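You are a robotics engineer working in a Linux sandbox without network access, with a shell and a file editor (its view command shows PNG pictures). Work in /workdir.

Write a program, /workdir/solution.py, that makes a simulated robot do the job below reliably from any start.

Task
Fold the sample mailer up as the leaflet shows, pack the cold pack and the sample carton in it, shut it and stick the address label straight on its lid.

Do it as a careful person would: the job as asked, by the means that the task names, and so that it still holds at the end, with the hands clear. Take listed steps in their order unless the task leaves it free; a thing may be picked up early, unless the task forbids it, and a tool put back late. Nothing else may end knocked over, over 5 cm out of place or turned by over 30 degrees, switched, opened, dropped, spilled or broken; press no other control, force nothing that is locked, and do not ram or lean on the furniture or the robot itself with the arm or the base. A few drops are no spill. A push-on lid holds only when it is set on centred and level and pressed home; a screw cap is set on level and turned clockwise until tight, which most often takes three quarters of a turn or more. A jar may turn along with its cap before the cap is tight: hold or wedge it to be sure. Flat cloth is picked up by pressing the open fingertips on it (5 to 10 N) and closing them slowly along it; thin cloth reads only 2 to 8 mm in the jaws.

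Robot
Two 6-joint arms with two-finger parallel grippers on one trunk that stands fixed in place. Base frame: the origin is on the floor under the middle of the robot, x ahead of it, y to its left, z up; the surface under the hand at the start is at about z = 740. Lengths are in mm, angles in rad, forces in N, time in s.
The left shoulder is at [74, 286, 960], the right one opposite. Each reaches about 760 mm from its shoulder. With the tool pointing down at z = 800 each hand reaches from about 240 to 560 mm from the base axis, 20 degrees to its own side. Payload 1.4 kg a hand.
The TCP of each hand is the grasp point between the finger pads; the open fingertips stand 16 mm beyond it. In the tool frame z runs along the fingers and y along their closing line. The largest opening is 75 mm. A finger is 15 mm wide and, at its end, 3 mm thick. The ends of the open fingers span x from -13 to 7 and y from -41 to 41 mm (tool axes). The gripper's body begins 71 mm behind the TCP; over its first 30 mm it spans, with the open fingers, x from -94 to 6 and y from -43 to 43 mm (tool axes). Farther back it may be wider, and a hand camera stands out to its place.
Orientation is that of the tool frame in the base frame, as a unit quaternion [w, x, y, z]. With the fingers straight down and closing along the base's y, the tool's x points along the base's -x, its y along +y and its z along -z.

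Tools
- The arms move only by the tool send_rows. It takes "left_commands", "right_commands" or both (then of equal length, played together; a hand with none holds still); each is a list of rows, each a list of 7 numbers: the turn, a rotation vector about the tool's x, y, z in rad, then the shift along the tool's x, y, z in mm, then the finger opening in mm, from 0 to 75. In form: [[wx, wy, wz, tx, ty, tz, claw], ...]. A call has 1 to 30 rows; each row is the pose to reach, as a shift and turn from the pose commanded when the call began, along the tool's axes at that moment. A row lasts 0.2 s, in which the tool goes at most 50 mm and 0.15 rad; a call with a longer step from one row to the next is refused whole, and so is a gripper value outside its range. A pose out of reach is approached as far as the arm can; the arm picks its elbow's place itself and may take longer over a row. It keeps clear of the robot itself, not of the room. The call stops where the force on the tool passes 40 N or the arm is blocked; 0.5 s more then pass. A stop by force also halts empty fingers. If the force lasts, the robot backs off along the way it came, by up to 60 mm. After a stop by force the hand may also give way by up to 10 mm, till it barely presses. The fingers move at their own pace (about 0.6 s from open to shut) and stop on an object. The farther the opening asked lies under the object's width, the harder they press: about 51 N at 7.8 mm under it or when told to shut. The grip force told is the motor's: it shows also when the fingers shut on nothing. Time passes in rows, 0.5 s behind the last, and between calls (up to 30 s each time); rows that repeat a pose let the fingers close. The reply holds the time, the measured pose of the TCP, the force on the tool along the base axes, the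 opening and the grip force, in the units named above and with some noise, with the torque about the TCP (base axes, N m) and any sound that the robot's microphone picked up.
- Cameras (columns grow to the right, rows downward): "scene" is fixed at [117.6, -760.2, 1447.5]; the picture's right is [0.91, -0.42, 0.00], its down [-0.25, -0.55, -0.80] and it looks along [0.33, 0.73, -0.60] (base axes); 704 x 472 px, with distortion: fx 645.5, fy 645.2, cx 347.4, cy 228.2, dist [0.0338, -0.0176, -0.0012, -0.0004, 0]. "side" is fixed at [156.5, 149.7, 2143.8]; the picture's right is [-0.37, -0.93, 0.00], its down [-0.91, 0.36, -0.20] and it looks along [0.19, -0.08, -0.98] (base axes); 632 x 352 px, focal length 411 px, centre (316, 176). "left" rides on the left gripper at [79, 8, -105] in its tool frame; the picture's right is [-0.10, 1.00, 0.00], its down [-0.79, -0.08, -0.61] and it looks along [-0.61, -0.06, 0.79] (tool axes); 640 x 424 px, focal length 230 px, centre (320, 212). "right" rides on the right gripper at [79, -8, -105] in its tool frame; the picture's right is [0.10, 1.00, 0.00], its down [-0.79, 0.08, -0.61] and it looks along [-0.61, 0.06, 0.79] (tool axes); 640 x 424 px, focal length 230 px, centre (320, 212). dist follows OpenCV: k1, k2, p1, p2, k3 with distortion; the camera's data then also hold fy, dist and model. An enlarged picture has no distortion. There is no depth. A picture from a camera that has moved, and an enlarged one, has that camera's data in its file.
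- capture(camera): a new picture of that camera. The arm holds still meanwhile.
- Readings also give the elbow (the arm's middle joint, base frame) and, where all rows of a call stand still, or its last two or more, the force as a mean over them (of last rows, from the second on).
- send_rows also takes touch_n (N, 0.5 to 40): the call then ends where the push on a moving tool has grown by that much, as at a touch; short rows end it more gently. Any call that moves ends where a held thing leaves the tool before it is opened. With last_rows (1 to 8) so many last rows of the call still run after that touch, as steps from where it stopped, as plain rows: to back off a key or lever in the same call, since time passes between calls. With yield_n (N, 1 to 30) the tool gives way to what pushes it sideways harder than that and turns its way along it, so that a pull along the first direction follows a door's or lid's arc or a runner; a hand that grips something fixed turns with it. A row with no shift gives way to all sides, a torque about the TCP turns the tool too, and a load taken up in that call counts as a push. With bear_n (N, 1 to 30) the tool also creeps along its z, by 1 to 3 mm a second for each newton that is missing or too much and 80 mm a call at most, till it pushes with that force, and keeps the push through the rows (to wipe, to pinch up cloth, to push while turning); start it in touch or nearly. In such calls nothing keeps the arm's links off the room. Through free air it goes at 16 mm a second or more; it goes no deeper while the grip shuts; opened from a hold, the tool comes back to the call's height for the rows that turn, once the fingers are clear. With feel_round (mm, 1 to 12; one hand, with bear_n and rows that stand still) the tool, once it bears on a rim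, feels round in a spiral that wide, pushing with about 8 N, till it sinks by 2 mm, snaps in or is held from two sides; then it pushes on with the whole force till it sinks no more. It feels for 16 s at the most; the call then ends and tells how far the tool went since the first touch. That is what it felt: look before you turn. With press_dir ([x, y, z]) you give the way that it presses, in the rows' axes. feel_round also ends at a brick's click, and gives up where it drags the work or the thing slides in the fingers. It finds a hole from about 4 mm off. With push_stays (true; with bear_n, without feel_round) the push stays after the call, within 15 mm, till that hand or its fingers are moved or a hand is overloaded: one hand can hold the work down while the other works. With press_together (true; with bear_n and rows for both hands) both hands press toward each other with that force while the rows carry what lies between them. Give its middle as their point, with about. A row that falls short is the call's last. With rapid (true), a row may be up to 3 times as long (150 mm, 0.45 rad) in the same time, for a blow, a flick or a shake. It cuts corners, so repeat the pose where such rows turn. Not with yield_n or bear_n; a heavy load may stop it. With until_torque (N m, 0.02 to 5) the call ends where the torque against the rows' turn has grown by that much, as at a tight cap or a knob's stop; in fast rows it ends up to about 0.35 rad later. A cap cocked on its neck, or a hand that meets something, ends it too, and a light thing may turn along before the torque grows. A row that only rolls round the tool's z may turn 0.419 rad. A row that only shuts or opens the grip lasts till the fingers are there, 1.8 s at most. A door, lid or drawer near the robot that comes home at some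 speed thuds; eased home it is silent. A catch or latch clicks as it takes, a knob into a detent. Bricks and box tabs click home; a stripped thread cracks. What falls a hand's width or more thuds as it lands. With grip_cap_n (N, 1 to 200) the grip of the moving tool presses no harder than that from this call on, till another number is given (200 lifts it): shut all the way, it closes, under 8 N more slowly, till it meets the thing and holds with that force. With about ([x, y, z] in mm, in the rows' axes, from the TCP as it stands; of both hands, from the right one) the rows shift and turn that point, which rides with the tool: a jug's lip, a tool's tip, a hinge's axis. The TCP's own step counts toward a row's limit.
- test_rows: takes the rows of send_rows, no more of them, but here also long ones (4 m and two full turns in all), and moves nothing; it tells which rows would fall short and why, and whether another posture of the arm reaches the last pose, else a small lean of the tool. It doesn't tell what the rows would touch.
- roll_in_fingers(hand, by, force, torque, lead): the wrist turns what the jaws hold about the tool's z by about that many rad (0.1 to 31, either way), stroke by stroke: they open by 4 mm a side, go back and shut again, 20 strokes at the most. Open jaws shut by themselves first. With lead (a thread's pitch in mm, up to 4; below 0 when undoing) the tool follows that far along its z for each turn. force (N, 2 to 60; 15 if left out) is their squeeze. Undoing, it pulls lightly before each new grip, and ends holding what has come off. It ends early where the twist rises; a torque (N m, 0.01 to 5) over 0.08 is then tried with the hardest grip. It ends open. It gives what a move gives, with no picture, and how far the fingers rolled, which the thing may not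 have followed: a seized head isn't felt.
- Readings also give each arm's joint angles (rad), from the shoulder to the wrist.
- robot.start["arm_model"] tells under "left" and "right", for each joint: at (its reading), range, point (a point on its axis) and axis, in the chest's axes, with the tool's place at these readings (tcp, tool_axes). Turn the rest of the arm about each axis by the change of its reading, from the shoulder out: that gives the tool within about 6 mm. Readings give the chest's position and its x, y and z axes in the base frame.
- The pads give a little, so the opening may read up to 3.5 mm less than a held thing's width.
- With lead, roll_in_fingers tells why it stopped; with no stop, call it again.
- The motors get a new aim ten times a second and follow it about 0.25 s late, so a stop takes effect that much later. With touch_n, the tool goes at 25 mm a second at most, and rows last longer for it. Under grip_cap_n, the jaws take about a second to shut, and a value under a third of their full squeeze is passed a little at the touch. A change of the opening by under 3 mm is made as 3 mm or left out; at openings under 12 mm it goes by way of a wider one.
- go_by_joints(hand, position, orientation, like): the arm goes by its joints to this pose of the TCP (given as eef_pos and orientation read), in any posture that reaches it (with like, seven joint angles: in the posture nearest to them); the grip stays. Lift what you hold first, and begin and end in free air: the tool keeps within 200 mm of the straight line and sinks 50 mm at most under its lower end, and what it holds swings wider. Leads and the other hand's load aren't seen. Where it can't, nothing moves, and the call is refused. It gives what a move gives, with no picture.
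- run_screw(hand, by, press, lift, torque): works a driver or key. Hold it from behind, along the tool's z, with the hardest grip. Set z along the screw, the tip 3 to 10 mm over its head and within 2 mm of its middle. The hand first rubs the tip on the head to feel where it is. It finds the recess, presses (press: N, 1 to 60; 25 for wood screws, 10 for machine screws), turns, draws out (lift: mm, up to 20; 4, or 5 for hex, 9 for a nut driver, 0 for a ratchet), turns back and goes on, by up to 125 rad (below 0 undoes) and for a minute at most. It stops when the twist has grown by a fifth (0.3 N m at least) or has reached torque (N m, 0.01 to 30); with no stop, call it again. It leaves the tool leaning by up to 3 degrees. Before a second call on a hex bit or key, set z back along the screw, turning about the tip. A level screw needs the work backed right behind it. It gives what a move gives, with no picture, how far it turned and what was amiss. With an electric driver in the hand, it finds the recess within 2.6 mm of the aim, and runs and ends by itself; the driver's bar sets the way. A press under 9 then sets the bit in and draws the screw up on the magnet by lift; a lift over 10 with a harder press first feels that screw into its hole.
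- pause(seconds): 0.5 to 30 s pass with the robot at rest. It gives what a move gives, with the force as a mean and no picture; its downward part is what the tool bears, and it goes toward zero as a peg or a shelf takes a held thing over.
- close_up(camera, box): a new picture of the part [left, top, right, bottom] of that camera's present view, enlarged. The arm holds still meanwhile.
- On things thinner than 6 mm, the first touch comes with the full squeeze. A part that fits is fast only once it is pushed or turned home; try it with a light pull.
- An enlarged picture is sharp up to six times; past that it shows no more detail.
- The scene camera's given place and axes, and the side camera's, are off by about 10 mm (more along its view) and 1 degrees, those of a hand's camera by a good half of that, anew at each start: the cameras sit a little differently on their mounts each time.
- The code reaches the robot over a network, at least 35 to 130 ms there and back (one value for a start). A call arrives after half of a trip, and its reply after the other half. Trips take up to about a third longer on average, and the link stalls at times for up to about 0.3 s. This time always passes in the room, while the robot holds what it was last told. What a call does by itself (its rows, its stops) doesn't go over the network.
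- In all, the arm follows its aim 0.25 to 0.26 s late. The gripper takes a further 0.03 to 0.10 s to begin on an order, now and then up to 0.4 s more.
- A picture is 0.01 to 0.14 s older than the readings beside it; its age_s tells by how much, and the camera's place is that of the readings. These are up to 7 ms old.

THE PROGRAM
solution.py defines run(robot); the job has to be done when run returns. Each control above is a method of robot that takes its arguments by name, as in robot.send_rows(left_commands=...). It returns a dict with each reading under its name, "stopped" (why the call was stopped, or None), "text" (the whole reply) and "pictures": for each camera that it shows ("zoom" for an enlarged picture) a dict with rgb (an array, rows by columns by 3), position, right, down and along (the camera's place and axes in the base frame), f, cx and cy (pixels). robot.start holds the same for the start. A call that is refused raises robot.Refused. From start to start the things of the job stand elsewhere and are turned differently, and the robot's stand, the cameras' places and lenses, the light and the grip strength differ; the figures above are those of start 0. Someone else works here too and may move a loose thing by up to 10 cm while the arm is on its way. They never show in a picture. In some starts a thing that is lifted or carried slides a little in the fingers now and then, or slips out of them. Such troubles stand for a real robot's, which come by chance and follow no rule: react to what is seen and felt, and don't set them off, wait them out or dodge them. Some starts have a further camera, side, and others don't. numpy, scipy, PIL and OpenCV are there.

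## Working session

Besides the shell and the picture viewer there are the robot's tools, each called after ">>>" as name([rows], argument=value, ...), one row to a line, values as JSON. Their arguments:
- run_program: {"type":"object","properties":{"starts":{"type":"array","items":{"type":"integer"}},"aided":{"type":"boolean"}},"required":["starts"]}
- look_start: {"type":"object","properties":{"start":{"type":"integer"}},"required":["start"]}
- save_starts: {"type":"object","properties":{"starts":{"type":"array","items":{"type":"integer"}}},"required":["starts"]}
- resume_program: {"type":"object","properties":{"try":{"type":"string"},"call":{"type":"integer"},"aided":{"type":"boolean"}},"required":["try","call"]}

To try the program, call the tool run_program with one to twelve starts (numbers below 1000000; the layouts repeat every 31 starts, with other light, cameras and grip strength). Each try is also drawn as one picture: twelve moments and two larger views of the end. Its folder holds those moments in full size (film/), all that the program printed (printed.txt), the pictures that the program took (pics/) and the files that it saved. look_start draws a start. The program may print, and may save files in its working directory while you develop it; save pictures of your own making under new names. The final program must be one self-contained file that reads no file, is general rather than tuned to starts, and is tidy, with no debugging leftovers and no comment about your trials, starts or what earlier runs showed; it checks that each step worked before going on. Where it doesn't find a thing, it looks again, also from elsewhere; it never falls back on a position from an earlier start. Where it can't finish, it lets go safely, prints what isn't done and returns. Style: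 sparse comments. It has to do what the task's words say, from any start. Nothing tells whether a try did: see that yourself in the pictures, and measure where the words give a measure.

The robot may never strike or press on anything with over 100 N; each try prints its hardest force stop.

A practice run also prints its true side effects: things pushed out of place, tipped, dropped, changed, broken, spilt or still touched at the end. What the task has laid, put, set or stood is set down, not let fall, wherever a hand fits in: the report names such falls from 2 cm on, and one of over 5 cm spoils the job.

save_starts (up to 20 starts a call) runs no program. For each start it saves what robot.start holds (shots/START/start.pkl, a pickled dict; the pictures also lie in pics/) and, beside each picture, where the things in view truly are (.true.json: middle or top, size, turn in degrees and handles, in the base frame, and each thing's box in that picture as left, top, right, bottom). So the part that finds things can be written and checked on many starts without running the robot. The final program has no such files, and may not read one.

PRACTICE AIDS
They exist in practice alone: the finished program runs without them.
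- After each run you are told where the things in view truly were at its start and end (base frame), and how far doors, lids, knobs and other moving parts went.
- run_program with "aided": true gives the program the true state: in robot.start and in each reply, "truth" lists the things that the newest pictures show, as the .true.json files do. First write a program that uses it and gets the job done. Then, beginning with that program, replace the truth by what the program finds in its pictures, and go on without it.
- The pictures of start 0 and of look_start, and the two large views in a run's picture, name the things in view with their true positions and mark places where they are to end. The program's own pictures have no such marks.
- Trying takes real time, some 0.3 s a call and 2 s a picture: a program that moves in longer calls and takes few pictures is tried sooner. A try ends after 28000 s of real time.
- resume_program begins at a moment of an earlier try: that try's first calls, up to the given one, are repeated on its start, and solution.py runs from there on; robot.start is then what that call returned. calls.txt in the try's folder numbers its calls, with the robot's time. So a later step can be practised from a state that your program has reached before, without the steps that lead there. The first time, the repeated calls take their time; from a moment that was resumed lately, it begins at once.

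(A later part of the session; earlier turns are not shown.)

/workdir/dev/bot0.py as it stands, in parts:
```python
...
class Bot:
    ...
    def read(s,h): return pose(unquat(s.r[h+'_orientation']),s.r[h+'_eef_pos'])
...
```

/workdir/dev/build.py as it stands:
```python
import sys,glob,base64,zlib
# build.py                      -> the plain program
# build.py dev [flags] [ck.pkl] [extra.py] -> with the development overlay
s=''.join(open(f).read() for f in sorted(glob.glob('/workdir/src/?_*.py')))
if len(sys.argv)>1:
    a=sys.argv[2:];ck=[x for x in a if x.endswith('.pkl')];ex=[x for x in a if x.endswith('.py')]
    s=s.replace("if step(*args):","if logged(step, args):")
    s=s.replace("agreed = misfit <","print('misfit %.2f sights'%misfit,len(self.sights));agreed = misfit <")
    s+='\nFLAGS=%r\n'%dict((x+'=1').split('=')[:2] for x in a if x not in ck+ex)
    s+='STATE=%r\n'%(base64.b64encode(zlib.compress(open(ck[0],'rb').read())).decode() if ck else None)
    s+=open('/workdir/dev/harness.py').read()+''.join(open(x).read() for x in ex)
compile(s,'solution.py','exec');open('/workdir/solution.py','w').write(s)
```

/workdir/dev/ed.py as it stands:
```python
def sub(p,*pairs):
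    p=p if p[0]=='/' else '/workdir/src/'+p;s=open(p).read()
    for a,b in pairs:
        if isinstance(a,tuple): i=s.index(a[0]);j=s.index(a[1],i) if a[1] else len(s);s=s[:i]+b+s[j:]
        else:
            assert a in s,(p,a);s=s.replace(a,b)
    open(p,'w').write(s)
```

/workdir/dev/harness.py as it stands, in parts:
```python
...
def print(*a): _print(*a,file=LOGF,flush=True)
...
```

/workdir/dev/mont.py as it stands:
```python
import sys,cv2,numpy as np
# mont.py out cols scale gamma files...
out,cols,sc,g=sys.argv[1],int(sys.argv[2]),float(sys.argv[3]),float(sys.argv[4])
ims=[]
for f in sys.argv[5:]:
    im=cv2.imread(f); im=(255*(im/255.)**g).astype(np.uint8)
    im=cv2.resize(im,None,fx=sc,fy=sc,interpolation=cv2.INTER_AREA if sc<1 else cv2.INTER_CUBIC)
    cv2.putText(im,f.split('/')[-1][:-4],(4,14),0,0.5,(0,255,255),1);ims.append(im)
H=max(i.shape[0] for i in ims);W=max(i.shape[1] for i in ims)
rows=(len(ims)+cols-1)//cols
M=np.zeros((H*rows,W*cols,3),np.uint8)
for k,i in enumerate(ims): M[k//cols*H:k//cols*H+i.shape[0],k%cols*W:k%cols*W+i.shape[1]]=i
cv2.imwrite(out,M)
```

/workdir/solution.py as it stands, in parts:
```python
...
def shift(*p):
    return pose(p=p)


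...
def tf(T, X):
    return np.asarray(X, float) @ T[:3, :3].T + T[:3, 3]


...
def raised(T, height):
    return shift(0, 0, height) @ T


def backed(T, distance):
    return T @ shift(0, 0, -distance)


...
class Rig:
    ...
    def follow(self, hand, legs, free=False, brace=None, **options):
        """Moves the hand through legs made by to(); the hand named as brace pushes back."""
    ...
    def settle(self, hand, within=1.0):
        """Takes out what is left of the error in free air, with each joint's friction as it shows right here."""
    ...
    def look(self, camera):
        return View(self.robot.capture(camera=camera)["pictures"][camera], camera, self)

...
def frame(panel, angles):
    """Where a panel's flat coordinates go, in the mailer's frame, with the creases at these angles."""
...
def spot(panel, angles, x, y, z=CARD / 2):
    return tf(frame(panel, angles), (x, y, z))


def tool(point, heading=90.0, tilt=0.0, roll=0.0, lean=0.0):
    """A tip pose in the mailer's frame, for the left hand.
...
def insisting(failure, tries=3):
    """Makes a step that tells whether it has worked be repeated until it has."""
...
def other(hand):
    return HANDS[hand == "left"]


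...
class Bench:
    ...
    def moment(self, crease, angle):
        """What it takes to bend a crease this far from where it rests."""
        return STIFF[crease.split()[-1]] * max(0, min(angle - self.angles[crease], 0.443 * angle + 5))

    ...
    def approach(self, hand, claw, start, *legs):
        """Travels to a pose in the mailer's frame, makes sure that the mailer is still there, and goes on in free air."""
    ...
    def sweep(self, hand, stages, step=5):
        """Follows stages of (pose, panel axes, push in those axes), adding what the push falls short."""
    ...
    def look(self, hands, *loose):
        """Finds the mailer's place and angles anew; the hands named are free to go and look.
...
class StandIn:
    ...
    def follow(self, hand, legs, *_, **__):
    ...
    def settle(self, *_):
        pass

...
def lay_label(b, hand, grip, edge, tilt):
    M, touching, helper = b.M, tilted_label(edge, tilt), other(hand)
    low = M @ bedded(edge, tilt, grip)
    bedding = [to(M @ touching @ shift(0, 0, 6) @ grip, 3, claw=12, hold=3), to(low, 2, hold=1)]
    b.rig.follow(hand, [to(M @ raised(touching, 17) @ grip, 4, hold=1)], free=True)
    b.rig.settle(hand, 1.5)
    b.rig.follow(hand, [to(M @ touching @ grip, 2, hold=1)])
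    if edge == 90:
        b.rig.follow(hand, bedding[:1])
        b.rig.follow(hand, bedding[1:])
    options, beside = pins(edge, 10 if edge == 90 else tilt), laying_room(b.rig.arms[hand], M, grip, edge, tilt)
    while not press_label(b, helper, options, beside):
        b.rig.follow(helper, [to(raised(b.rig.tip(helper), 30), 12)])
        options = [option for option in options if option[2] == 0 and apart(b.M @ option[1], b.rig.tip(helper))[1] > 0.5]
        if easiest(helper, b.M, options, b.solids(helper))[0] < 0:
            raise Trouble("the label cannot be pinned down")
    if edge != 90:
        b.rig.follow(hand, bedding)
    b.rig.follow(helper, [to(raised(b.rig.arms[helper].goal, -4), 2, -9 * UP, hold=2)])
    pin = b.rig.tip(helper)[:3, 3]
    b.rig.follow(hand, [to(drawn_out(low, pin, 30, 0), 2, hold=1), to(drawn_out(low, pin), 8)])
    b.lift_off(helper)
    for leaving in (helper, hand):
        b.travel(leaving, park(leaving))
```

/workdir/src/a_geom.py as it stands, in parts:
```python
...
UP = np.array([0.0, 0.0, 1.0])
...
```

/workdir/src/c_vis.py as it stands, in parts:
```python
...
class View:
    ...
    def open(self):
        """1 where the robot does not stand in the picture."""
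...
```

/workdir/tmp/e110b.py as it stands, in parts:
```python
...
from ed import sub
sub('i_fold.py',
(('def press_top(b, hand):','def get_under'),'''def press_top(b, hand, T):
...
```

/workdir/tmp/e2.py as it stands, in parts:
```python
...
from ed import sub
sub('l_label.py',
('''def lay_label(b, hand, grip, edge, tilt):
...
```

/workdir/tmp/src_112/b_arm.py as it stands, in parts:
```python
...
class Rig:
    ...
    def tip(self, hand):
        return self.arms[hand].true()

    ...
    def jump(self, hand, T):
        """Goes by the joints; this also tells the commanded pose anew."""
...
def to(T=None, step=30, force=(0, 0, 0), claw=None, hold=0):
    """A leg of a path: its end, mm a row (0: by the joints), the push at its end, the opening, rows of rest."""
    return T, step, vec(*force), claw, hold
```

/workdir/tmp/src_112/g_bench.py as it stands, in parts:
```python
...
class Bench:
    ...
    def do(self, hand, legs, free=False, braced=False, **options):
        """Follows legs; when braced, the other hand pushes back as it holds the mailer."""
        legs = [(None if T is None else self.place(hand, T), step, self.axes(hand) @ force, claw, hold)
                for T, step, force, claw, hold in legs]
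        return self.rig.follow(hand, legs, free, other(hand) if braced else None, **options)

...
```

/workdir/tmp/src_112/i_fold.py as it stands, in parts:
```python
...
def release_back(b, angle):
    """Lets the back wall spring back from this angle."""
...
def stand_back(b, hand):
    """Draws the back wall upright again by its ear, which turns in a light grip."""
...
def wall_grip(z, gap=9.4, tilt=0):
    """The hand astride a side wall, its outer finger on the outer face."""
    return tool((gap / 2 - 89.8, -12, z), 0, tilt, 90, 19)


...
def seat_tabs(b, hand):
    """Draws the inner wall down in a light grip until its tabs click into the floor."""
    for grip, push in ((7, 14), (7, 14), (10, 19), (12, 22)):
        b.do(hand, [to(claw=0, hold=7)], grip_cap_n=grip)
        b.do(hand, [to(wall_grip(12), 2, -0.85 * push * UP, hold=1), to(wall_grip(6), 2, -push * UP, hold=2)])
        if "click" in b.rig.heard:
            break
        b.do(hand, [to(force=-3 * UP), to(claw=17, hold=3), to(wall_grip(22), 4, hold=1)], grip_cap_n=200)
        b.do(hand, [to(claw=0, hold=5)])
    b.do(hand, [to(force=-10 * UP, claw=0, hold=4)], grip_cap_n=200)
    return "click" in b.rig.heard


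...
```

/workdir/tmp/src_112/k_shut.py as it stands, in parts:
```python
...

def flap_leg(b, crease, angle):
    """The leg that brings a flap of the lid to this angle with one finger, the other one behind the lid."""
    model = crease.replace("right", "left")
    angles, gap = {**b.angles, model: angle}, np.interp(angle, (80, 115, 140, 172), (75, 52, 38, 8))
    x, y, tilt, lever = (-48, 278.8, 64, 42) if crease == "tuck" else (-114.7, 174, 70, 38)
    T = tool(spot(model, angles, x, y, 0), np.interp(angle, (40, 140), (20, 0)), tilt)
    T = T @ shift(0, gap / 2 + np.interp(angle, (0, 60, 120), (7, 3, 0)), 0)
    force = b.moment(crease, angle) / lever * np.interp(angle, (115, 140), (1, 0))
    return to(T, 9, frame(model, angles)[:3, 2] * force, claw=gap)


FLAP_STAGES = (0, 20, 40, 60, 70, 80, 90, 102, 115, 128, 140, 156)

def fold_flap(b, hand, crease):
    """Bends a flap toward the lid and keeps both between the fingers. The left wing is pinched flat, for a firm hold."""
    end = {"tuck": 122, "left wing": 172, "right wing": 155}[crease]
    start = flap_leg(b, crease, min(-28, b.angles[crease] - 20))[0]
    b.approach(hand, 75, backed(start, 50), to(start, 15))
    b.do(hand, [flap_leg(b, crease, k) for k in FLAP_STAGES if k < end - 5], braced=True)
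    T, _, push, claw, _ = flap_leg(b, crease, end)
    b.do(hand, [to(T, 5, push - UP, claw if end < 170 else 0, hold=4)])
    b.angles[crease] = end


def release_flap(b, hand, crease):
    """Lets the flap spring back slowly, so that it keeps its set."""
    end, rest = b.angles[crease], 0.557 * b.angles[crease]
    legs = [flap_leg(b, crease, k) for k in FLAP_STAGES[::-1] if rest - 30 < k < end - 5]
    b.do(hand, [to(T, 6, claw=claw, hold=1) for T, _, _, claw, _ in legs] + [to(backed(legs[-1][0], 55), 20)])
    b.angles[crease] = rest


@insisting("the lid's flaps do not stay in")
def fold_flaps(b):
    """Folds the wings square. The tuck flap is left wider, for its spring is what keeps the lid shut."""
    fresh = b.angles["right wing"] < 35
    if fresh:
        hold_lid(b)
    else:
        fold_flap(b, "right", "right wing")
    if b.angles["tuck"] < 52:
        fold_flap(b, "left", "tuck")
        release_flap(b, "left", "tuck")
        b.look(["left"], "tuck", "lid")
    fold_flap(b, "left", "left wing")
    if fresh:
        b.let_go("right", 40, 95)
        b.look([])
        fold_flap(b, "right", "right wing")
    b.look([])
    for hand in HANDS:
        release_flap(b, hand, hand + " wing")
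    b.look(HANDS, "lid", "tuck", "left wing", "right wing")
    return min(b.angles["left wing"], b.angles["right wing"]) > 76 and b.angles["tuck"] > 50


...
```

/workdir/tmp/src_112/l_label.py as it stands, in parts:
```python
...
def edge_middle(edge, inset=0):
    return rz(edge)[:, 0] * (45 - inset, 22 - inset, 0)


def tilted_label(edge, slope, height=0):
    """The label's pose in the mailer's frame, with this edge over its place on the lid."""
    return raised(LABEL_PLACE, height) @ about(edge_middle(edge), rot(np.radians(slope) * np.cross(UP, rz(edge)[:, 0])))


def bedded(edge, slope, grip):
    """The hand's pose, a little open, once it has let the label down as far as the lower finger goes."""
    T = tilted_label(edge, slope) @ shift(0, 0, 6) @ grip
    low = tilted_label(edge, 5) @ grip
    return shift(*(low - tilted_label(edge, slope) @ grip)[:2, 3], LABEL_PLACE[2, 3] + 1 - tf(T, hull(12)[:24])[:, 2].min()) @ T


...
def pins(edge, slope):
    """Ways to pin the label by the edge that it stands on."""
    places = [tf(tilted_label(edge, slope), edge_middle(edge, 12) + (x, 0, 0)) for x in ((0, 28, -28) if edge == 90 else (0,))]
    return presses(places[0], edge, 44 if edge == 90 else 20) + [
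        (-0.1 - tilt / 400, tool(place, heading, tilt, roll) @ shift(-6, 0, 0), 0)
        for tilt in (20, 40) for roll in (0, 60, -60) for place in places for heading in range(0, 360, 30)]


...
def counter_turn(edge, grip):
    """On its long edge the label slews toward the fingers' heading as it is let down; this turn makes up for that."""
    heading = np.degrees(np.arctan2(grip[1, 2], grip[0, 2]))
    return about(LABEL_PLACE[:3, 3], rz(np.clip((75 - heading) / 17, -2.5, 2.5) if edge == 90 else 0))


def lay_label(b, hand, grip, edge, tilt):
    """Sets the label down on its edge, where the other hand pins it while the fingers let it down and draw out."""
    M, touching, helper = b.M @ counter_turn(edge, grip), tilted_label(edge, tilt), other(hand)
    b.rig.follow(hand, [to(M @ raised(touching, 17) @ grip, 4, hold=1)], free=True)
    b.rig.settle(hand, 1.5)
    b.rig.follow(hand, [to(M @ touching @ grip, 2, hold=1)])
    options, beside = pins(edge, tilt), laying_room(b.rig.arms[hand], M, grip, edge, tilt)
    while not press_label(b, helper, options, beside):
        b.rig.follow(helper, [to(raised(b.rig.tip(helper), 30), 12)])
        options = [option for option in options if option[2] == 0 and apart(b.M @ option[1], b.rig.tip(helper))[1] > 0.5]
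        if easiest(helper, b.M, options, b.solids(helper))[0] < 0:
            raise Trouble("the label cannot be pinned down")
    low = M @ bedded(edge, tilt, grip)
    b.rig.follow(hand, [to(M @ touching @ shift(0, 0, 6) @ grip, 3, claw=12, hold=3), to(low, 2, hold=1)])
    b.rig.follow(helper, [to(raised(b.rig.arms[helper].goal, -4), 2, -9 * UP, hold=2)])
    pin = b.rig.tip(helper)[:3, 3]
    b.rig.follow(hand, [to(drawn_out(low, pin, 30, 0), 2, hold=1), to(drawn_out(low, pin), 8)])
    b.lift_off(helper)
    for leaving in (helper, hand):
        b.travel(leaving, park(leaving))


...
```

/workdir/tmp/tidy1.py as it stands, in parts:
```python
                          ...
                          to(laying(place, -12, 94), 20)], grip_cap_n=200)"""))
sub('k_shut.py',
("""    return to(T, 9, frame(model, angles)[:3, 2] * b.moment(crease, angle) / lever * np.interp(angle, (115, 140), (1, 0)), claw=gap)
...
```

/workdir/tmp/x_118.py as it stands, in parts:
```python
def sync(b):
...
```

```bash
cd /workdir; sed -E 's/  +/ /g' runs/118_start118/log.txt | cut -c1-190; python dev/mont.py tmp/m.jpg 3 0.75 1 runs/118_start118/a_{scene,right,left}.jpg runs/118_start118/b_{scene,right,left}.jpg
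```

```text
(410.4 30.8 -90.3)
a (0.0 0.0 0.0) FW91 BW84 LFE96 LBE91 LO89 LT76 LI70 RFE96 RBE90 left tip [-69.1 -14.1 15.5] gap 43.9 right tip [-43. -62.1 29. ]
[[ 0.6 -100. -0.5 -6912.2]
 [ -94.9 -0.7 31.6 -1411.6]
 [ -31.6 0.3 -94.9 1554.4]
 [ 0. 0. 0. 100. ]]
[[ -0. -100. 0. -6780. ]
 [ -94.6 0. 32.6 -1200. ]
 [ -32.6 0. -94.6 1800. ]
 [ 0. 0. 0. 100. ]]
 m397 experiment l [-85 -12 18] lag [-1 0 1] F [0 0 0] g8 dq [ -2 -31 16 -22 -19 -14] 
b (1.1 -0.1 -0.4) FW91 BW84 LFE90 LBE90 LO90 LT68 LI112 RFE96 RBE90 left tip [-84.1 -11.8 17.3] gap 8.4 right tip [-42.8 -61.4 30. ]
> seat_tabs 401 left
 m402 seat_tabs l [-85 -12 18] lag [-1 0 1] F [0 0 0] g9 dq [ -2 -31 14 -19 -17 -10] 
 402 l [-85 -12 18] lag [-1 0 1] F [0. 0. 0.] g9 (1 0 -0.6) FW91 BW84 LFE90 LBE90 LO90 LT68 LI112 RFE96 RBE90
 m404 seat_tabs l [-85 -12 6] lag [-1 3 3] F [ 0 0 -14] g9 dq [ -3 79 47 27 -20 -9] 
 404 l [-85 -12 6] lag [-1 3 3] F [ 0. 0. -14.] g9 (1 0 -0.6) FW91 BW84 LFE90 LBE90 LO90 LT72 LI108 RFE96 RBE90
 m406 seat_tabs l [-85 -12 22] lag [-1 0 0] F [0 0 0] g18 dq [ 0 -29 -18 9 -13 -2] 
 406 l [-85 -12 22] lag [-1 0 0] F [0. 0. 0.] g18 (1 0 -0.6) FW91 BW84 LFE90 LBE90 LO90 LT72 LI107 RFE96 RBE90
 m408 seat_tabs l [-85 -12 22] lag [-2 0 0] F [0 0 0] g8 dq [ 0 -29 -18 9 -8 -2] 
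 408 l [-85 -12 22] lag [-2 0 0] F [0. 0. 0.] g8 (1 0 -0.4) FW91 BW84 LFE90 LBE90 LO90 LT72 LI108 RFE96 RBE90
 m410 seat_tabs l [-85 -12 22] lag [-1 0 0] F [0 0 0] g9 dq [ 2 -29 -18 9 -6 -2] 
 410 l [-85 -12 22] lag [-1 0 0] F [0. 0. 0.] g9 (1 0 -0.4) FW91 BW84 LFE90 LBE90 LO90 LT72 LI108 RFE96 RBE90
 m412 seat_tabs l [-85 -12 6] lag [-1 3 3] F [ 0 0 -14] g9 dq [ 0 79 45 29 -10 -3] 
 412 l [-85 -12 6] lag [-1 3 3] F [ 0. 0. -14.] g9 (1 0 -0.6) FW91 BW84 LFE90 LBE90 LO90 LT74 LI107 RFE96 RBE90
 m414 seat_tabs l [-85 -12 22] lag [0 0 1] F [0 0 0] g16 dq [ 4 -28 -23 14 -8 2] 
 414 l [-85 -12 22] lag [0 0 1] F [0. 0. 0.] g16 (1 0 -0.6) FW91 BW84 LFE90 LBE90 LO90 LT73 LI106 RFE96 RBE90
 m416 seat_tabs l [-85 -12 22] lag [-2 0 0] F [0 0 0] g8 dq [ 2 -28 -22 14 -3 -2] 
 416 l [-85 -12 22] lag [-2 0 0] F [0. 0. 0.] g8 (0 -0 -0.4) FW91 BW84 LFE90 LBE90 LO90 LT73 LI107 RFE96 RBE90
 m418 seat_tabs l [-85 -12 22] lag [-1 1 0] F [0 0 0] g9 dq [ 2 -28 -22 11 -5 -2] 
 418 l [-85 -12 22] lag [-1 1 0] F [0. 0. 0.] g9 (0 -0 -0.3) FW91 BW84 LFE90 LBE90 LO90 LT73 LI107 RFE96 RBE90
 m420 seat_tabs l [-85 -12 6] lag [0 3 3] F [ 0 0 -19] g9 dq [ 0 99 61 46 -15 -3] 
 420 l [-85 -12 6] lag [0 3 3] F [ 0. 0. -19.] g9 (0 -0 -0.3) FW91 BW84 LFE90 LBE90 LO90 LT80 LI100 RFE96 RBE90
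 [422] seat_tabs ['heard: click, click'] click, click
 m422 seat_tabs l [-85 -12 22] lag [ 0 -1 0] F [0 0 0] g18 dq [ 4 -26 -23 16 -10 4] 
 422 l [-85 -12 22] lag [ 0 -1 0] F [0. 0. 0.] g18 (0 -0 -0.3) FW91 BW88 LFE90 LBE90 LO90 LT79 LI100 RFE96 RBE90
 m424 seat_tabs l [-85 -12 22] lag [-1 0 0] F [0 0 0] g8 dq [ 4 -26 -23 16 -3 0] 
 424 l [-85 -12 22] lag [-1 0 0] F [0. 0. 0.] g8 (-0 -0 -0.2) FW91 BW88 LFE90 LBE90 LO90 LT79 LI101 RFE96 RBE90
 m426 seat_tabs l [-85 -12 22] lag [-1 -1 0] F [0 0 0] g9 dq [ 4 -26 -22 16 -5 0] 
 426 l [-85 -12 22] lag [-1 -1 0] F [0. 0. 0.] g9 (-0 -0 -0.2) FW91 BW88 LFE90 LBE90 LO90 LT79 LI101 RFE96 RBE90
 m428 seat_tabs l [-85 -12 6] lag [1 5 5] F [ 0 0 -22] g9 dq [ 0 113 64 55 -17 -4] 
 428 l [-85 -12 6] lag [1 5 5] F [ 0. 0. -22.] g9 (-0 -0 -0.2) FW91 BW88 LFE90 LBE90 LO90 LT79 LI101 RFE96 RBE90
 m430 seat_tabs l [-85 -12 6] lag [-1 1 2] F [ 0 0 -10] g8 dq [ 0 60 38 20 -13 -5] 
 430 l [-85 -12 6] lag [-1 1 2] F [ 0. 0. -10.] g8 (-0 -0 -0.2) FW91 BW88 LFE90 LBE90 LO90 LT79 LI101 RFE96 RBE90
 gaps 8.5 2.1
True
c (-0.2 -0.2 -0.2) FW91 BW88 LFE90 LBE90 LO90 LT79 LI101 RFE96 RBE90 left tip [-83.7 -12.5 3.8] gap 8.5 right tip [-42. -61.4 29.3]
done
```

View /workdir/tmp/m.jpg

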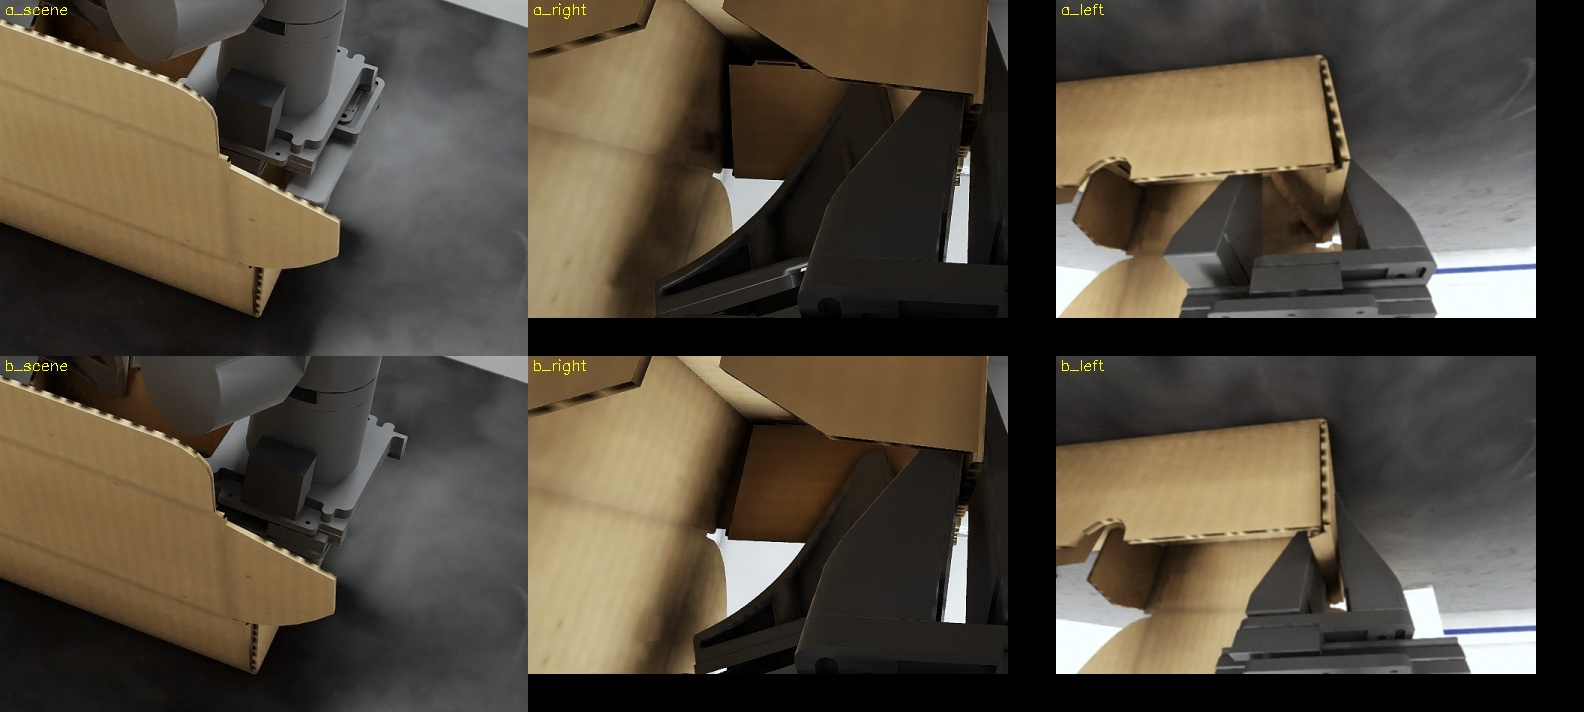

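```bash
cd /workdir && cat > dev/t_back.py <<'EOF'
import glob,re,os,sys
for d in sorted(glob.glob('runs/11[0-9]_start*')+glob.glob('runs/1[2-9][0-9]_start*')):
    if not os.path.exists(d+'/log.txt'): continue
    L=open(d+'/log.txt').read()
    if '> crease_back' not in L or '> roll_side_left' not in L: continue
    A=L[L.index('> crease_back'):L.index('===== 4')]
    cb=re.findall(r'look \d+ release_back.*?\| (.*?)\|',A)
    B=L[L.index('> roll_side_left'):]
    B=B[:B.index('> roll_side_right')] if '> roll_side_right' in B else B
    sb=re.findall(r'look \d+ stand_back.*?\| (.*?)\| off(.*)',B)
    g=lambda s:(re.findall(r'BW([-+]?\d+)',s) or ['-'])[0]
    lt=re.findall(r'\[-68 -12  18\].* LT(\d+)',B)
    st=len(re.findall(r'seat_tabs l \[-85 -\d+ +6\].*-(14|19|22)\]',B))
    print('%-14s'%d[5:],'creased',[g(c) for c in cb],'stood',[g(a)+'/'+g(o) for a,o in sb],'LT',lt,'strokes',st)
EOF
python dev/t_back.py
```

```text
110_start10    creased ['-'] stood ['79/-', '81/-', '84/-'] LT [] strokes 1
110_start128   creased ['90'] stood ['79/-', '84/-'] LT [] strokes 1
110_start132   creased ['88'] stood ['81/-', '83/-'] LT [] strokes 2
110_start135   creased ['89'] stood ['80/-', '86/-'] LT [] strokes 1
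110_start14    creased ['89'] stood ['78/-', '84/-'] LT [] strokes 1
110_start144   creased ['88'] stood ['82/-', '87/-'] LT [] strokes 0
110_start15    creased ['-'] stood ['82/-', '87/-'] LT [] strokes 1
110_start16    creased ['89'] stood ['79/-', '86/-'] LT [] strokes 1
110_start18    creased ['88'] stood ['80/-', '84/-'] LT [] strokes 0
110_start19    creased ['89'] stood ['78/-', '83/-'] LT [] strokes 1
110_start21    creased ['-'] stood ['80/-', '87/-'] LT [] strokes 1
110_start98    creased ['-'] stood ['82/-', '84/-'] LT [] strokes 1
111_start10    creased ['-'] stood ['80/-', '85/-'] LT [] strokes 1
111_start14    creased ['-'] stood ['80/-', '83/-'] LT [] strokes 2
111_start144   creased ['89'] stood ['82/-', '84/-'] LT [] strokes 1
111_start15    creased ['-'] stood ['81/-', '83/-', '84/-'] LT [] strokes 1
111_start16    creased ['89'] stood ['79/-', '84/-'] LT [] strokes 1
111_start18    creased ['87'] stood ['79/-', '84/-'] LT [] strokes 1
111_start19    creased ['88'] stood ['82/-', '85/-'] LT [] strokes 2
111_start21    creased ['-'] stood ['82/-'] LT [] strokes 1
111_start23    creased ['88'] stood ['80/-', '84/-', '89/-'] LT [] strokes 1
111_start24    creased ['90'] stood ['82/-', '84/-'] LT [] strokes 1
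111_start25    creased ['89'] stood ['82/-', '85/-'] LT [] strokes 1
111_start98    creased ['89'] stood ['80/-', '82/-', '86/-'] LT [] strokes 2
116_start112   creased ['88'] stood ['78/-', '85/-'] LT ['99'] strokes 1
116_start117   creased ['88'] stood ['82/-', '87/-'] LT ['99'] strokes 2
116_start118   creased ['88'] stood ['81/-', '82/-', '83/-'] LT ['94'] strokes 1
116_start122   creased ['89'] stood ['82/-', '86/-'] LT ['99'] strokes 2
116_start123   creased ['88'] stood ['80/-', '86/-'] LT ['98'] strokes 1
116_start128   creased ['-'] stood ['78/-', '82/-', '91/-'] LT ['100'] strokes 1
116_start132   creased ['88'] stood ['79/-', '82/-', '84/-'] LT ['95'] strokes 2
116_start144   creased ['-'] stood ['84/-', '88/-'] LT ['99'] strokes 1
116_start149   creased ['89'] stood ['78/-', '85/-'] LT ['98'] strokes 1
116_start180   creased ['-'] stood ['78/-', '83/-'] LT ['94'] strokes 1
116_start40    creased ['-'] stood ['81/-', '85/-'] LT ['98'] strokes 1
116_start48    creased ['-'] stood ['82/-', '86/-'] LT ['99'] strokes 2
```

```bash
cd /workdir && cat > tmp/x_118b.py <<'EOF'

def experiment(b):
    sync(b)
    b.rig.jump('left', b.rig.tip('left'))
    hand = 'left'
    b.do(hand, [to(wall_grip(18, gap), 3, claw=gap) for gap in (36, 28, 20)] + [to(wall_grip(18), 3, claw=0, hold=4)])
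    b.rig.heard = ""
    for grip, push in ((14, 26), (17, 30)):
        b.do(hand, [to(claw=0, hold=7)], grip_cap_n=grip)
        b.do(hand, [to(wall_grip(12), 2, -0.85 * push * UP, hold=1), to(wall_grip(6), 2, -push * UP, hold=2)])
        print('force', b.rig.reply['left_wrist_force'], 'grip', b.rig.reply['left_gripper_force'], b.rig.heard)
        b.do(hand, [to(force=-3 * UP), to(claw=17, hold=3), to(wall_grip(22), 4, hold=1)], grip_cap_n=200)
        b.do(hand, [to(claw=0, hold=5)])
EOF
python dev/build.py dev quiet trace=experiment runs/116_start118/ck_5.pkl tmp/x_118.py tmp/x_118b.py
```

```text
(no output)
```

>>> resume_program(try="112_start118", call=383, aided=true)

```text
start 118: the program ran to its end; ended at 785 s after 20 calls; force stops 0; side effects: parcel front is still touched; parcel left side is still touched; parcel left inner is still touched; picture: runs/119_start118/film.png
truly, at the start (base frame, mm): sample mailer middle [394.0, 57.0, 741.0], turned -34.0 degrees; cold pack middle [526.0, 418.0, 749.0], turned -110.0 degrees; sample mailer inside top [396.0, 61.0, 743.0], turned -34.0 degrees; sample carton middle [361.0, 414.0, 749.0], turned -48.0 degrees; address label middle [428.0, -335.0, 816.0], turned -73.0 degrees; sample mailer front wall middle [344.0, -18.0, 741.0], turned to 0.0 degrees (shut 90.0, open 0.0); sample mailer left front ear middle [252.0, 45.0, 741.0], turned to -0.0 degrees (shut 90.0, open 0.0); sample mailer left back ear middle [351.0, 193.0, 741.0], turned to 0.0 degrees (shut 90.0, open 0.0); sample mailer right front ear middle [437.0, -79.0, 741.0], turned to -0.0 degrees (shut 90.0, open 0.0); sample mailer left outer wall middle [294.0, 124.0, 741.0], turned to -0.0 degrees (shut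 90.0, open 0.0); sample mailer left lid wing middle [411.0, 263.0, 741.0], turned to 0.0 degrees (shut 90.0, open 0.0); sample mailer left inner wall middle [237.0, 163.0, 741.0], turned to -0.0 degrees (shut 90.0, open 0.0); sample mailer left wall top middle [265.0, 144.0, 741.0], turned to -0.0 degrees (shut 90.0, open 0.0); sample mailer right outer wall middle [494.0, -9.0, 741.0], turned to -0.0 degrees (shut 90.0, open 0.0); sample mailer back wall middle [444.0, 133.0, 741.0], turned to -0.0 degrees (shut 90.0, open 0.0); sample mailer lid middle [494.0, 206.0, 741.0], turned to -0.0 degrees (shut 90.0, open 0.0)
truly, at the end (base frame, mm): sample mailer middle [410.0, 31.0, 742.0], turned -90.0 degrees; cold pack middle [526.0, 418.0, 749.0], turned -110.0 degrees; sample mailer inside top [414.0, 31.0, 743.0], turned -90.0 degrees; sample carton middle [341.0, 441.0, 749.0], turned -43.0 degrees; address label middle [428.0, -335.0, 816.0], turned -73.0 degrees; sample mailer left inner wall middle [410.0, 113.0, 775.0], turned to 101.1 degrees (shut 90.0, open 0.0); sample mailer left outer wall middle [411.0, 120.0, 773.0], turned to 89.7 degrees (shut 90.0, open 0.0); sample mailer left front ear middle [378.0, 117.0, 771.0], turned to 89.5 degrees (shut 90.0, open 0.0); sample mailer left wall top middle [410.0, 117.0, 805.0], turned to 79.3 degrees (shut 90.0, open 0.0); sample mailer right front ear middle [377.0, -50.0, 771.0], turned to 96.2 degrees (shut 90.0, open 0.0); sample mailer left back ear middle [444.0, 116.0, 773.0], turned to 89.5 degrees (shut 90.0, open 0.0); sample mailer front wall middle [352.0, 32.0, 773.0], turned to 91.2 degrees (shut 90.0, open 0.0); sample mailer right back ear middle [443.0, -54.0, 773.0], turned to 89.9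 degrees (shut 90.0, open 0.0); sample mailer right outer wall middle [409.0, -89.0, 742.0], turned to 0.6 degrees (shut 90.0, open 0.0); sample mailer back wall middle [470.0, 31.0, 773.0], turned to 88.1 degrees (shut 90.0, open 0.0); sample mailer left lid wing middle [474.0, 131.0, 863.0], turned to 1.3 degrees (shut 90.0, open 0.0)
truly, parts that move: sample mailer front wall turns from 90 (shut) to 0 (open) degrees: 0 at the start, 0 to 91.3 on the way, 91.2 at the end; sample mailer left front ear turns from 90 (shut) to 0 (open) degrees: -0 at the start, -0 to 95.7 on the way, 89.5 at the end; sample mailer left back ear turns from 90 (shut) to 0 (open) degrees: 0 at the start, 0 to 90.8 on the way, 89.5 at the end; sample mailer right front ear turns from 90 (shut) to 0 (open) degrees: -0 at the start, -0 to 96.2 on the way, 96.2 at the end; sample mailer left outer wall turns from 90 (shut) to 0 (open) degrees: -0 at the start, -0 to 90.1 on the way, 89.7 at the end; sample mailer left lid wing turns from 90 (shut) to 0 (open) degrees: 0 at the start, 0 to 1.3 on the way, 1.3 at the end; sample mailer left inner wall turns from 90 (shut) to 0 (open) degrees: -0 at the start, -0 to 112.1 on the way, 101.1 at the end; sample mailer left wall top turns from 90 (shut) to 0 (open) degrees: -0 at the start, -0 to 80 on the way, 79.3 at the end

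done calls 410 pics 10 89s
```

```bash
cd /workdir; d=$(ls -d runs/*_start118 | tail -1); grep -v '^   m' $d/log.txt | sed -E 's/  +/ /g' | cut -c1-190
```

```text
 393 l [-85 -12 18] lag [-1 0 1] F [0. 0. 0.] g8 (1 -0 -0.4) FW91 BW84 LFE90 LBE90 LO90 LT68 LI112 RFE96 RBE90
 395 l [-85 -12 18] lag [0 0 1] F [0. 0. 0.] g9 (1 -0 -0.4) FW91 BW84 LFE90 LBE90 LO90 LT68 LI112 RFE96 RBE90
 [397] experiment ['heard: click, click'] click, click
 397 l [-85 -12 6] lag [2 6 7] F [ 0. 0. -26.] g9 (1 0 -0.6) FW91 BW87 LFE90 LBE90 LO90 LT80 LI100 RFE96 RBE90
force [-0.3, -0.1, 26.3] grip 15.9 heard: click, click
 399 l [-85 -12 22] lag [ 0 -1 0] F [0. 0. 0.] g17 (1 0 -0.6) FW91 BW88 LFE90 LBE90 LO90 LT79 LI100 RFE96 RBE90
 401 l [-85 -12 22] lag [-2 0 0] F [0. 0. 0.] g8 (1 0 -0.4) FW91 BW88 LFE90 LBE90 LO90 LT79 LI101 RFE96 RBE90
 403 l [-85 -12 22] lag [-2 0 0] F [0. 0. 0.] g9 (1 0 -0.6) FW91 BW88 LFE90 LBE90 LO90 LT79 LI101 RFE96 RBE90
 405 l [-85 -12 6] lag [3 7 9] F [ 0. 0. -30.] g9 (0 0 -0.6) FW91 BW88 LFE90 LBE90 LO90 LT80 LI100 RFE96 RBE90
force [0.5, 1.4, 30.2] grip 14.5 heard: click, click
 407 l [-85 -12 22] lag [ 0 -1 0] F [0. 0. 0.] g18 (0 0 -0.6) FW91 BW88 LFE90 LBE90 LO90 LT79 LI100 RFE96 RBE90
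 409 l [-85 -12 22] lag [-1 -1 -1] F [0. 0. 0.] g8 (0 -0 -0.4) FW91 BW88 LFE90 LBE90 LO90 LT79 LI101 RFE96 RBE90
done
```

```bash
cd /workdir && cp -r src tmp/src_116 && cat > tmp/e1.py <<'EOF'
import sys;sys.path.insert(0,'/workdir/dev')
from ed import sub
sub('i_fold.py',("((7, 14), (7, 14), (10, 19), (12, 22))","((7, 14), (10, 19), (14, 26), (14, 26), (17, 29))"))
sub('k_shut.py',(("def flap_leg(b, crease, angle):","FLAP_STAGES ="),'''def flap_gap(angle):
    return np.interp(angle, (80, 115, 140, 172), (75, 52, 38, 8))


def flap_push(b, crease, angle):
    """The stage of a sweep that has a flap of the lid at this angle under one finger, the other one behind the lid."""
    model = crease.replace("right", "left")
    angles = {**b.angles, model: angle}
    x, y, tilt, lever = (-48, 278.8, 64, 42) if crease == "tuck" else (-114.7, 174, 70, 38)
    T = tool(spot(model, angles, x, y, 0), np.interp(angle, (40, 140), (20, 0)), tilt)
    T = T @ shift(0, flap_gap(angle) / 2 + np.interp(angle, (0, 60, 120), (7, 3, 0)), 0)
    return T, frame(model, angles)[:3, :3], b.moment(crease, angle) / lever * np.interp(angle, (115, 140), (1, 0)) * UP


'''),
("FLAP_STAGES = (0, 20, 40, 60, 70, 80, 90, 102, 115, 128, 140, 156)","FLAP_STAGES = (0, 20, 40, 60, 70, 80, 90, 102, 115, 128, 140, 156)"),
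(("    start = flap_leg(b, crease, min(-28","    b.angles[crease] = end"),'''    start = flap_push(b, crease, min(-28, b.angles[crease] - 20))[0]
    stages = [(*flap_push(b, crease, k), flap_gap(k)) for k in FLAP_STAGES if 80 < k < end - 5]
    b.approach(hand, 75, backed(start, 50), to(start, 15))
    b.sweep(hand, [[flap_push(b, crease, k) for k in ks] for ks in ((0, 15), (28,), (40,), (55,), (70, 80))], 7)
    b.do(hand, [to(T, 9, R @ push, gap) for T, R, push, gap in stages], braced=True)
    T, R, push = flap_push(b, crease, end)
    b.do(hand, [to(T, 5, R @ push - UP, flap_gap(end) if end < 170 else 0, hold=4)])
'''),
(("    legs = [flap_leg(b, crease, k) for k in FLAP_STAGES[::-1]","    b.angles[crease] = rest"),'''    legs = [to(flap_push(b, crease, k)[0], 6, claw=flap_gap(k), hold=1) for k in FLAP_STAGES[::-1] if rest - 30 < k < end - 5]
    b.do(hand, legs + [to(backed(legs[-1][0], 55), 20)])
'''),
('''@insisting("the lid's flaps do not stay in")
def fold_flaps(b):
    """Folds the wings square. The tuck flap is left wider, for its spring is what keeps the lid shut."""
''','''@insisting("the tuck flap does not stay in", 4)
def fold_tuck(b):
    """The tuck flap is left wider than square, for its spring is what keeps the lid shut."""
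    fold_flap(b, "left", "tuck")
    release_flap(b, "left", "tuck")
    b.look(["left"], "tuck", "lid")
    return b.angles["tuck"] > 56


@insisting("the lid's flaps do not stay in")
def fold_flaps(b):
'''),
('''    if b.angles["tuck"] < 52:
        fold_flap(b, "left", "tuck")
        release_flap(b, "left", "tuck")
        b.look(["left"], "tuck", "lid")
''','''    if b.angles["tuck"] < 52:
        fold_tuck(b)
'''))
sub('l_label.py',('''    places = [tf(tilted_label(edge, slope), edge_middle(edge, 12) + (x, 0, 0)) for x in ((0, 28, -28) if edge == 90 else (0,))]
''','''    label = tilted_label(edge, 10 if edge == 90 else slope)
    places = [tf(label, edge_middle(edge, 12) + (x, 0, 0)) for x in ((0, 28, -28) if edge == 90 else (0,))]
'''),
("np.clip((75 - heading) / 17, -2.5, 2.5)","np.clip((85 - heading) / 20, -2, 2)"),
(('''    """Sets the label down on its edge, where''','''    options, beside = pins(edge, tilt)'''),'''    """Sets the label down on its edge, lets it down and draws the fingers out while the other hand pins it.

    Across its width the label is too stiff to be pinned before it is let down.
    """
    M, touching, helper = b.M @ counter_turn(edge, grip), tilted_label(edge, tilt), other(hand)
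    low = M @ bedded(edge, tilt, grip)
    bedding = [to(M @ touching @ shift(0, 0, 6) @ grip, 3, claw=12, hold=3), to(low, 2, hold=1)]
    b.rig.follow(hand, [to(M @ raised(touching, 17) @ grip, 4, hold=1)], free=True)
    b.rig.settle(hand, 1.5)
    b.rig.follow(hand, [to(M @ touching @ grip, 2, hold=1)])
    if edge == 90:
        b.rig.follow(hand, bedding)
'''),
('''    low = M @ bedded(edge, tilt, grip)
    b.rig.follow(hand, [to(M @ touching @ shift(0, 0, 6) @ grip, 3, claw=12, hold=3), to(low, 2, hold=1)])
''','''    if edge != 90:
        b.rig.follow(hand, bedding)
'''))
EOF
python tmp/e1.py && grep -n flap_leg -r src; sed -n 1,95p src/k_shut.py; python dev/build.py && python tmp/unused.py; awk 'length>130' solution.py
```

```text
# ---------------------------------------------------------------- shutting the lid

@insisting("the lid could not be gripped")
def hold_lid(b):
    grip = frame("lid", b.angles) @ inv(frame("lid", {"back": 90})) @ tool((-62, 59, 122), 0, 70)
    b.approach("right", 40, backed(grip, 95), to(grip, 12, hold=1))
    b.do("right", [to(claw=0, hold=4)])
    held = b.pinches("right")
    if not held:
        b.let_go("right", 40, 95)
    b.look(["left"], "lid")
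    return held


def flap_gap(angle):
    return np.interp(angle, (80, 115, 140, 172), (75, 52, 38, 8))


def flap_push(b, crease, angle):
    """The stage of a sweep that has a flap of the lid at this angle under one finger, the other one behind the lid."""
    model = crease.replace("right", "left")
    angles = {**b.angles, model: angle}
    x, y, tilt, lever = (-48, 278.8, 64, 42) if crease == "tuck" else (-114.7, 174, 70, 38)
    T = tool(spot(model, angles, x, y, 0), np.interp(angle, (40, 140), (20, 0)), tilt)
    T = T @ shift(0, flap_gap(angle) / 2 + np.interp(angle, (0, 60, 120), (7, 3, 0)), 0)
    return T, frame(model, angles)[:3, :3], b.moment(crease, angle) / lever * np.interp(angle, (115, 140), (1, 0)) * UP


FLAP_STAGES = (0, 20, 40, 60, 70, 80, 90, 102, 115, 128, 140, 156)


def fold_flap(b, hand, crease):
    """Bends a flap toward the lid and keeps both between the fingers. The left wing is pinched flat, for a firm hold."""
    end = {"tuck": 122, "left wing": 172, "right wing": 155}[crease]
    start = flap_push(b, crease, min(-28, b.angles[crease] - 20))[0]
    stages = [(*flap_push(b, crease, k), flap_gap(k)) for k in FLAP_STAGES if 80 < k < end - 5]
    b.approach(hand, 75, backed(start, 50), to(start, 15))
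    b.sweep(hand, [[flap_push(b, crease, k) for k in ks] for ks in ((0, 15), (28,), (40,), (55,), (70, 80))], 7)
    b.do(hand, [to(T, 9, R @ push, gap) for T, R, push, gap in stages], braced=True)
    T, R, push = flap_push(b, crease, end)
    b.do(hand, [to(T, 5, R @ push - UP, flap_gap(end) if end < 170 else 0, hold=4)])
    b.angles[crease] = end


def release_flap(b, hand, crease):
    """Lets the flap spring back slowly, so that it keeps its set."""
    end, rest = b.angles[crease], 0.557 * b.angles[crease]
    legs = [to(flap_push(b, crease, k)[0], 6, claw=flap_gap(k), hold=1) for k in FLAP_STAGES[::-1] if rest - 30 < k < end - 5]
    b.do(hand, legs + [to(backed(legs[-1][0], 55), 20)])
    b.angles[crease] = rest


@insisting("the tuck flap does not stay in", 4)
def fold_tuck(b):
    """The tuck flap is left wider than square, for its spring is what keeps the lid shut."""
    fold_flap(b, "left", "tuck")
    release_flap(b, "left", "tuck")
    b.look(["left"], "tuck", "lid")
    return b.angles["tuck"] > 56


@insisting("the lid's flaps do not stay in")
def fold_flaps(b):
    fresh = b.angles["right wing"] < 35
    if fresh:
        hold_lid(b)
    else:
        fold_flap(b, "right", "right wing")
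    if b.angles["tuck"] < 52:
        fold_tuck(b)
    fold_flap(b, "left", "left wing")
    if fresh:
        b.let_go("right", 40, 95)
        b.look([])
        fold_flap(b, "right", "right wing")
    b.look([])
    for hand in HANDS:
        release_flap(b, hand, hand + " wing")
    b.look(HANDS, "lid", "tuck", "left wing", "right wing")
    return min(b.angles["left wing"], b.angles["right wing"]) > 76 and b.angles["tuck"] > 50


def lower_lid(b):
    """Lowers the lid with its tuck flap pinched inward, so that this passes behind the front wall."""
    hinge = vec(0, 59, 64.5)

    def normal(angle):
        return frame("lid", {"back": 90, "lid": angle})[:3, 2]

    def on_lid(angle, radius, gap, force, lean=0, more=0, hold=0):
        T = tool(spot("lid", {"back": 90, "lid": angle}, -22, 122.2 + radius, 0), 0, 14, 0, lean)
        return to(T @ shift(0, -gap / 2, 0), 7, force * normal(angle) + more, gap, hold)
```

```bash
cd /workdir && cat src/j_pack.py src/m_run.py
```

```text
# ---------------------------------------------------------------- packing

def sight_near(b, camera, name, near):
    view = b.rig.zoom(camera, tf(near, 1.9 * corners_of(name)))
    return view and sighting(view, name, near)


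def holds(b, name):
    return abs(b.gap("left") - THINGS[name][2] + 1) < 5


def hover(b, name):
    """Brings the open hand over a thing, and gives the thing's pose; None if it is not there or has had to be slid."""
    for again in (False, True):
        before = b.things[name]
        find(b, name)
        easy, T = grasp(b.things[name], b.solids("left", name))
        if easy < 0:
            return slide(b, name, free_spot(b, name))
        b.travel("left", raised(T @ GRIP, 40), 75)
        b.rig.settle("left")
        seen = sight_near(b, "left", name, T)
        if seen is not None and np.linalg.norm((seen - T)[:3, 3]) < 13 and abs(wrap(yaw_of(seen) - yaw_of(T), 180)) < 6:
            return T
        if again and apart(before, b.things[name])[0] < 5:
            return T
    return None


def pick(b, name):
    """Takes a thing by its long sides; tells whether that has worked."""
    T = hover(b, name)
    if T is None:
        return False
    b.rig.follow("left", [to(T @ GRIP, 8, hold=1)], free=True)
    b.rig.settle("left")
    b.rig.follow("left", [to(claw=0, hold=7)], grip_cap_n=8)
    if holds(b, name):
        b.rig.follow("left", [to(raised(T @ GRIP, 12), 6)], free=True)
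        del b.room.blocks[name]
        return True
    b.rig.follow("left", [to(claw=75, hold=3), to(raised(T @ GRIP, 50), 12)])
    return False


def berth(name, packed):
    """Where in the mailer a thing is to lie: along its depth, beside what is in it or else on top of that."""
    _, length, width, height = THINGS[name]
    for x in (36, -30, -33, -36, -38, 38):
        place = flat(x, 2, 90, CARD + height)
        if Block(place, (length / 2, width / 2), 0).beside(packed).min(initial=99) > 6:
            return place
    return flat(np.clip(packed[:, 0].mean(), -30, 30), 2, 90, packed[:, 2].max() + height)


def laying(place, y=0, z=0):
    """The hand's pose with a thing over its place in the mailer, leaning clear of the side wall."""
    x = place[0, 3]
    lean = ry(-np.sign(x) * max(0, abs(x) - 22) * 0.8)
    return shift(0, y, z) @ about((x - 26 * np.sign(x), 0, place[2, 3] - 9), lean) @ place @ GRIP


def reach_inside(b):
    for x in (36, -30):
        for z in (0, 90):
            b.travel("left", b.M @ laying(flat(x, 2, 90, 12), 0, z), 60)


def lying_inside(b, name, place):
    """Points round the lit part of the thing's top, in the mailer's frame, if it lies in there; else None."""
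    colour, length, width, height = THINGS[name]
    b.look(["left"])
    b.approach("left", 75, tool((9, -25, 135), 0), to())
    top = shift(0, 0, place[2, 3] + height)
    view = b.rig.zoom("left", tf(b.M @ top, 1.9 * corners_of(name)))
    for outline in outlines(view, colour, b.M @ top, (-90, 90, -70, 70)):
        if cv2.contourArea(outline) > 0.3 * length * width and (abs(outline) < (86, 67)).all():
            return tf(top, np.pad(outline, ((0, 0), (0, 1))))
    return None


def put_down(b):
    """Lowers what the left hand holds until it meets something, and lets go of it."""
    T = b.rig.arms["left"].goal
    b.rig.follow("left", [to(raised(T, TABLE + 3 - T[2, 3]), 5, hold=2)], touch_n=12)
    b.rig.follow("left", [to(claw=75, hold=3), to(raised(b.rig.tip("left"), 50), 12)], grip_cap_n=200)


def slid_back(b, name):
    """How far the thing in the hand sticks out toward the camera, beyond where it was taken."""
    colour, length, _, height = THINGS[name]
    view, grid = b.rig.look("left"), table_grid(-length / 2 - 28, -length / 2 - 3, -12, 12, 1, -height)
    shown = sample(view.mask(colour), view.project(tf(b.rig.tip("left") @ inv(GRIP), grid))).mean(0) > 0.6
    return 3 + len(shown) - shown.argmax() if shown.any() else 0


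def bring_over(b, name, place):
    """Carries the thing in the hand to over its place; tells whether it and the mailer are both there."""
    load = tf(inv(GRIP), corners_of(name))
    for last in (False, False, True):
        there = b.carry("left", b.M @ laying(place, -4, 96 - place[2, 3]), load)
        if not holds(b, name):
            return False
        if there and (last or b.lies_still()):
            return True
        b.look(["right"])
        if b.off_site(45):
            return False
    return False


def lay_down(b, place, y):
    """Takes the thing in the hand along the floor up to the back wall, out of the tuck flap's way, and sets it down."""
    b.do("left", [to(laying(place, y, 6), 4), to(laying(place, y + 8, 6), 2, hold=1), to(laying(place, y + 8), 3),
                  to(force=-3 * UP, hold=1), to()])


def leave(b, name, place):
    opening = to(claw=THINGS[name][2] + 5, hold=3)
    b.do("left", [opening, to(raised(b.goal("left"), 34), 8), to(laying(place, -12, 94), 20)], grip_cap_n=200)


def set_back(b, name, lies, place):
    """Takes hold of a thing that lies too near the front wall, and lays it down again."""
    b.approach("left", THINGS[name][2] + 10, laying(lies, 0, 96 - lies[2, 3]), to(laying(lies, 0, 30), 8))
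    b.rig.settle("left")
    b.do("left", [to(laying(lies, 0, -1), 4, hold=1)])
    b.do("left", [to(claw=0, hold=7)], grip_cap_n=8)
    if holds(b, name):
        lay_down(b, place, 2)
    leave(b, name, place)


def pack(b, name, packed):
    """Lays a thing in the mailer; gives the points round its top."""
    place = berth(name, packed)
    for _ in range(6):
        fetch(b, 35)
        if not pick(b, name):
            continue
        taken = b.rig.arms["left"].goal
        if bring_over(b, name, place):
            y = 2 + slid_back(b, name)
            if b.do("left", [to(laying(place, y, 90 - place[2, 3]), 8), to(laying(place, y, 24), 8)], free=True):
                b.rig.settle("left", 1.5)
                lay_down(b, place, y)
            leave(b, name, place)
        elif holds(b, name):
            b.carry("left", taken, tf(inv(GRIP), corners_of(name)))
            put_down(b)
            continue
        for last in (False, False, True):
            rim = lying_inside(b, name, place)
            if rim is None:
                break
            x, y, _ = (rim.min(0) + rim.max(0)) / 2
            if last or y > -1 or np.ptp(rim[:, 0]) > 66:
                return rim
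            with contextlib.suppress(Miss):
                set_back(b, name, flat(x, max(-7, y - 2), 90, place[2, 3]), place)
    raise Trouble(f"the {name} could not be packed")


def pack_goods(b):
    packed = np.zeros((0, 3))
    for name in GOODS:
        packed = np.vstack([packed, pack(b, name, packed)])


# ---------------------------------------------------------------- the job

STEPS = [
    ("finding the things", survey_room),
    ("choosing where to work", choose_sites),
    ("laying the blank out", place_blank),
    ("raising the front and back walls", raise_walls),
    ("folding the ears in", fold_ears),
    ("rolling the side walls in", roll_sides),
    ("packing", pack_goods),
    ("folding the lid's flaps", fold_flaps),
    ("shutting the lid", shut_lid),
    ("sticking the label on", stick_label),
]


def withdraw(b):
    """Lets go of what the hands hold and takes them clear."""
    if b.rig.arms["left"].claw == 0 and b.gap("left") > 40:
        put_down(b)
    for hand in HANDS:
        if b.rig.arms[hand].force.any() or b.pinches(hand):
            b.let_go(hand, 40, 60)
    with contextlib.suppress(Trouble):
        b.travel("right", park("right"), 75)
    for hand in HANDS:
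        b.travel(hand, park(hand), 75)


def run(robot):
    b, todo = Bench(robot), list(STEPS)
    try:
        while todo:
            todo[0][1](b)
            todo.pop(0)
    except (Trouble, robot.Refused) as trouble:
        print(f"Stopped: {trouble}. Not done: {'; '.join(name for name, _ in todo)}.")
    try:
        withdraw(b)
    except (Trouble, robot.Refused) as trouble:
        print(f"The hands are not parked: {trouble}.")
```

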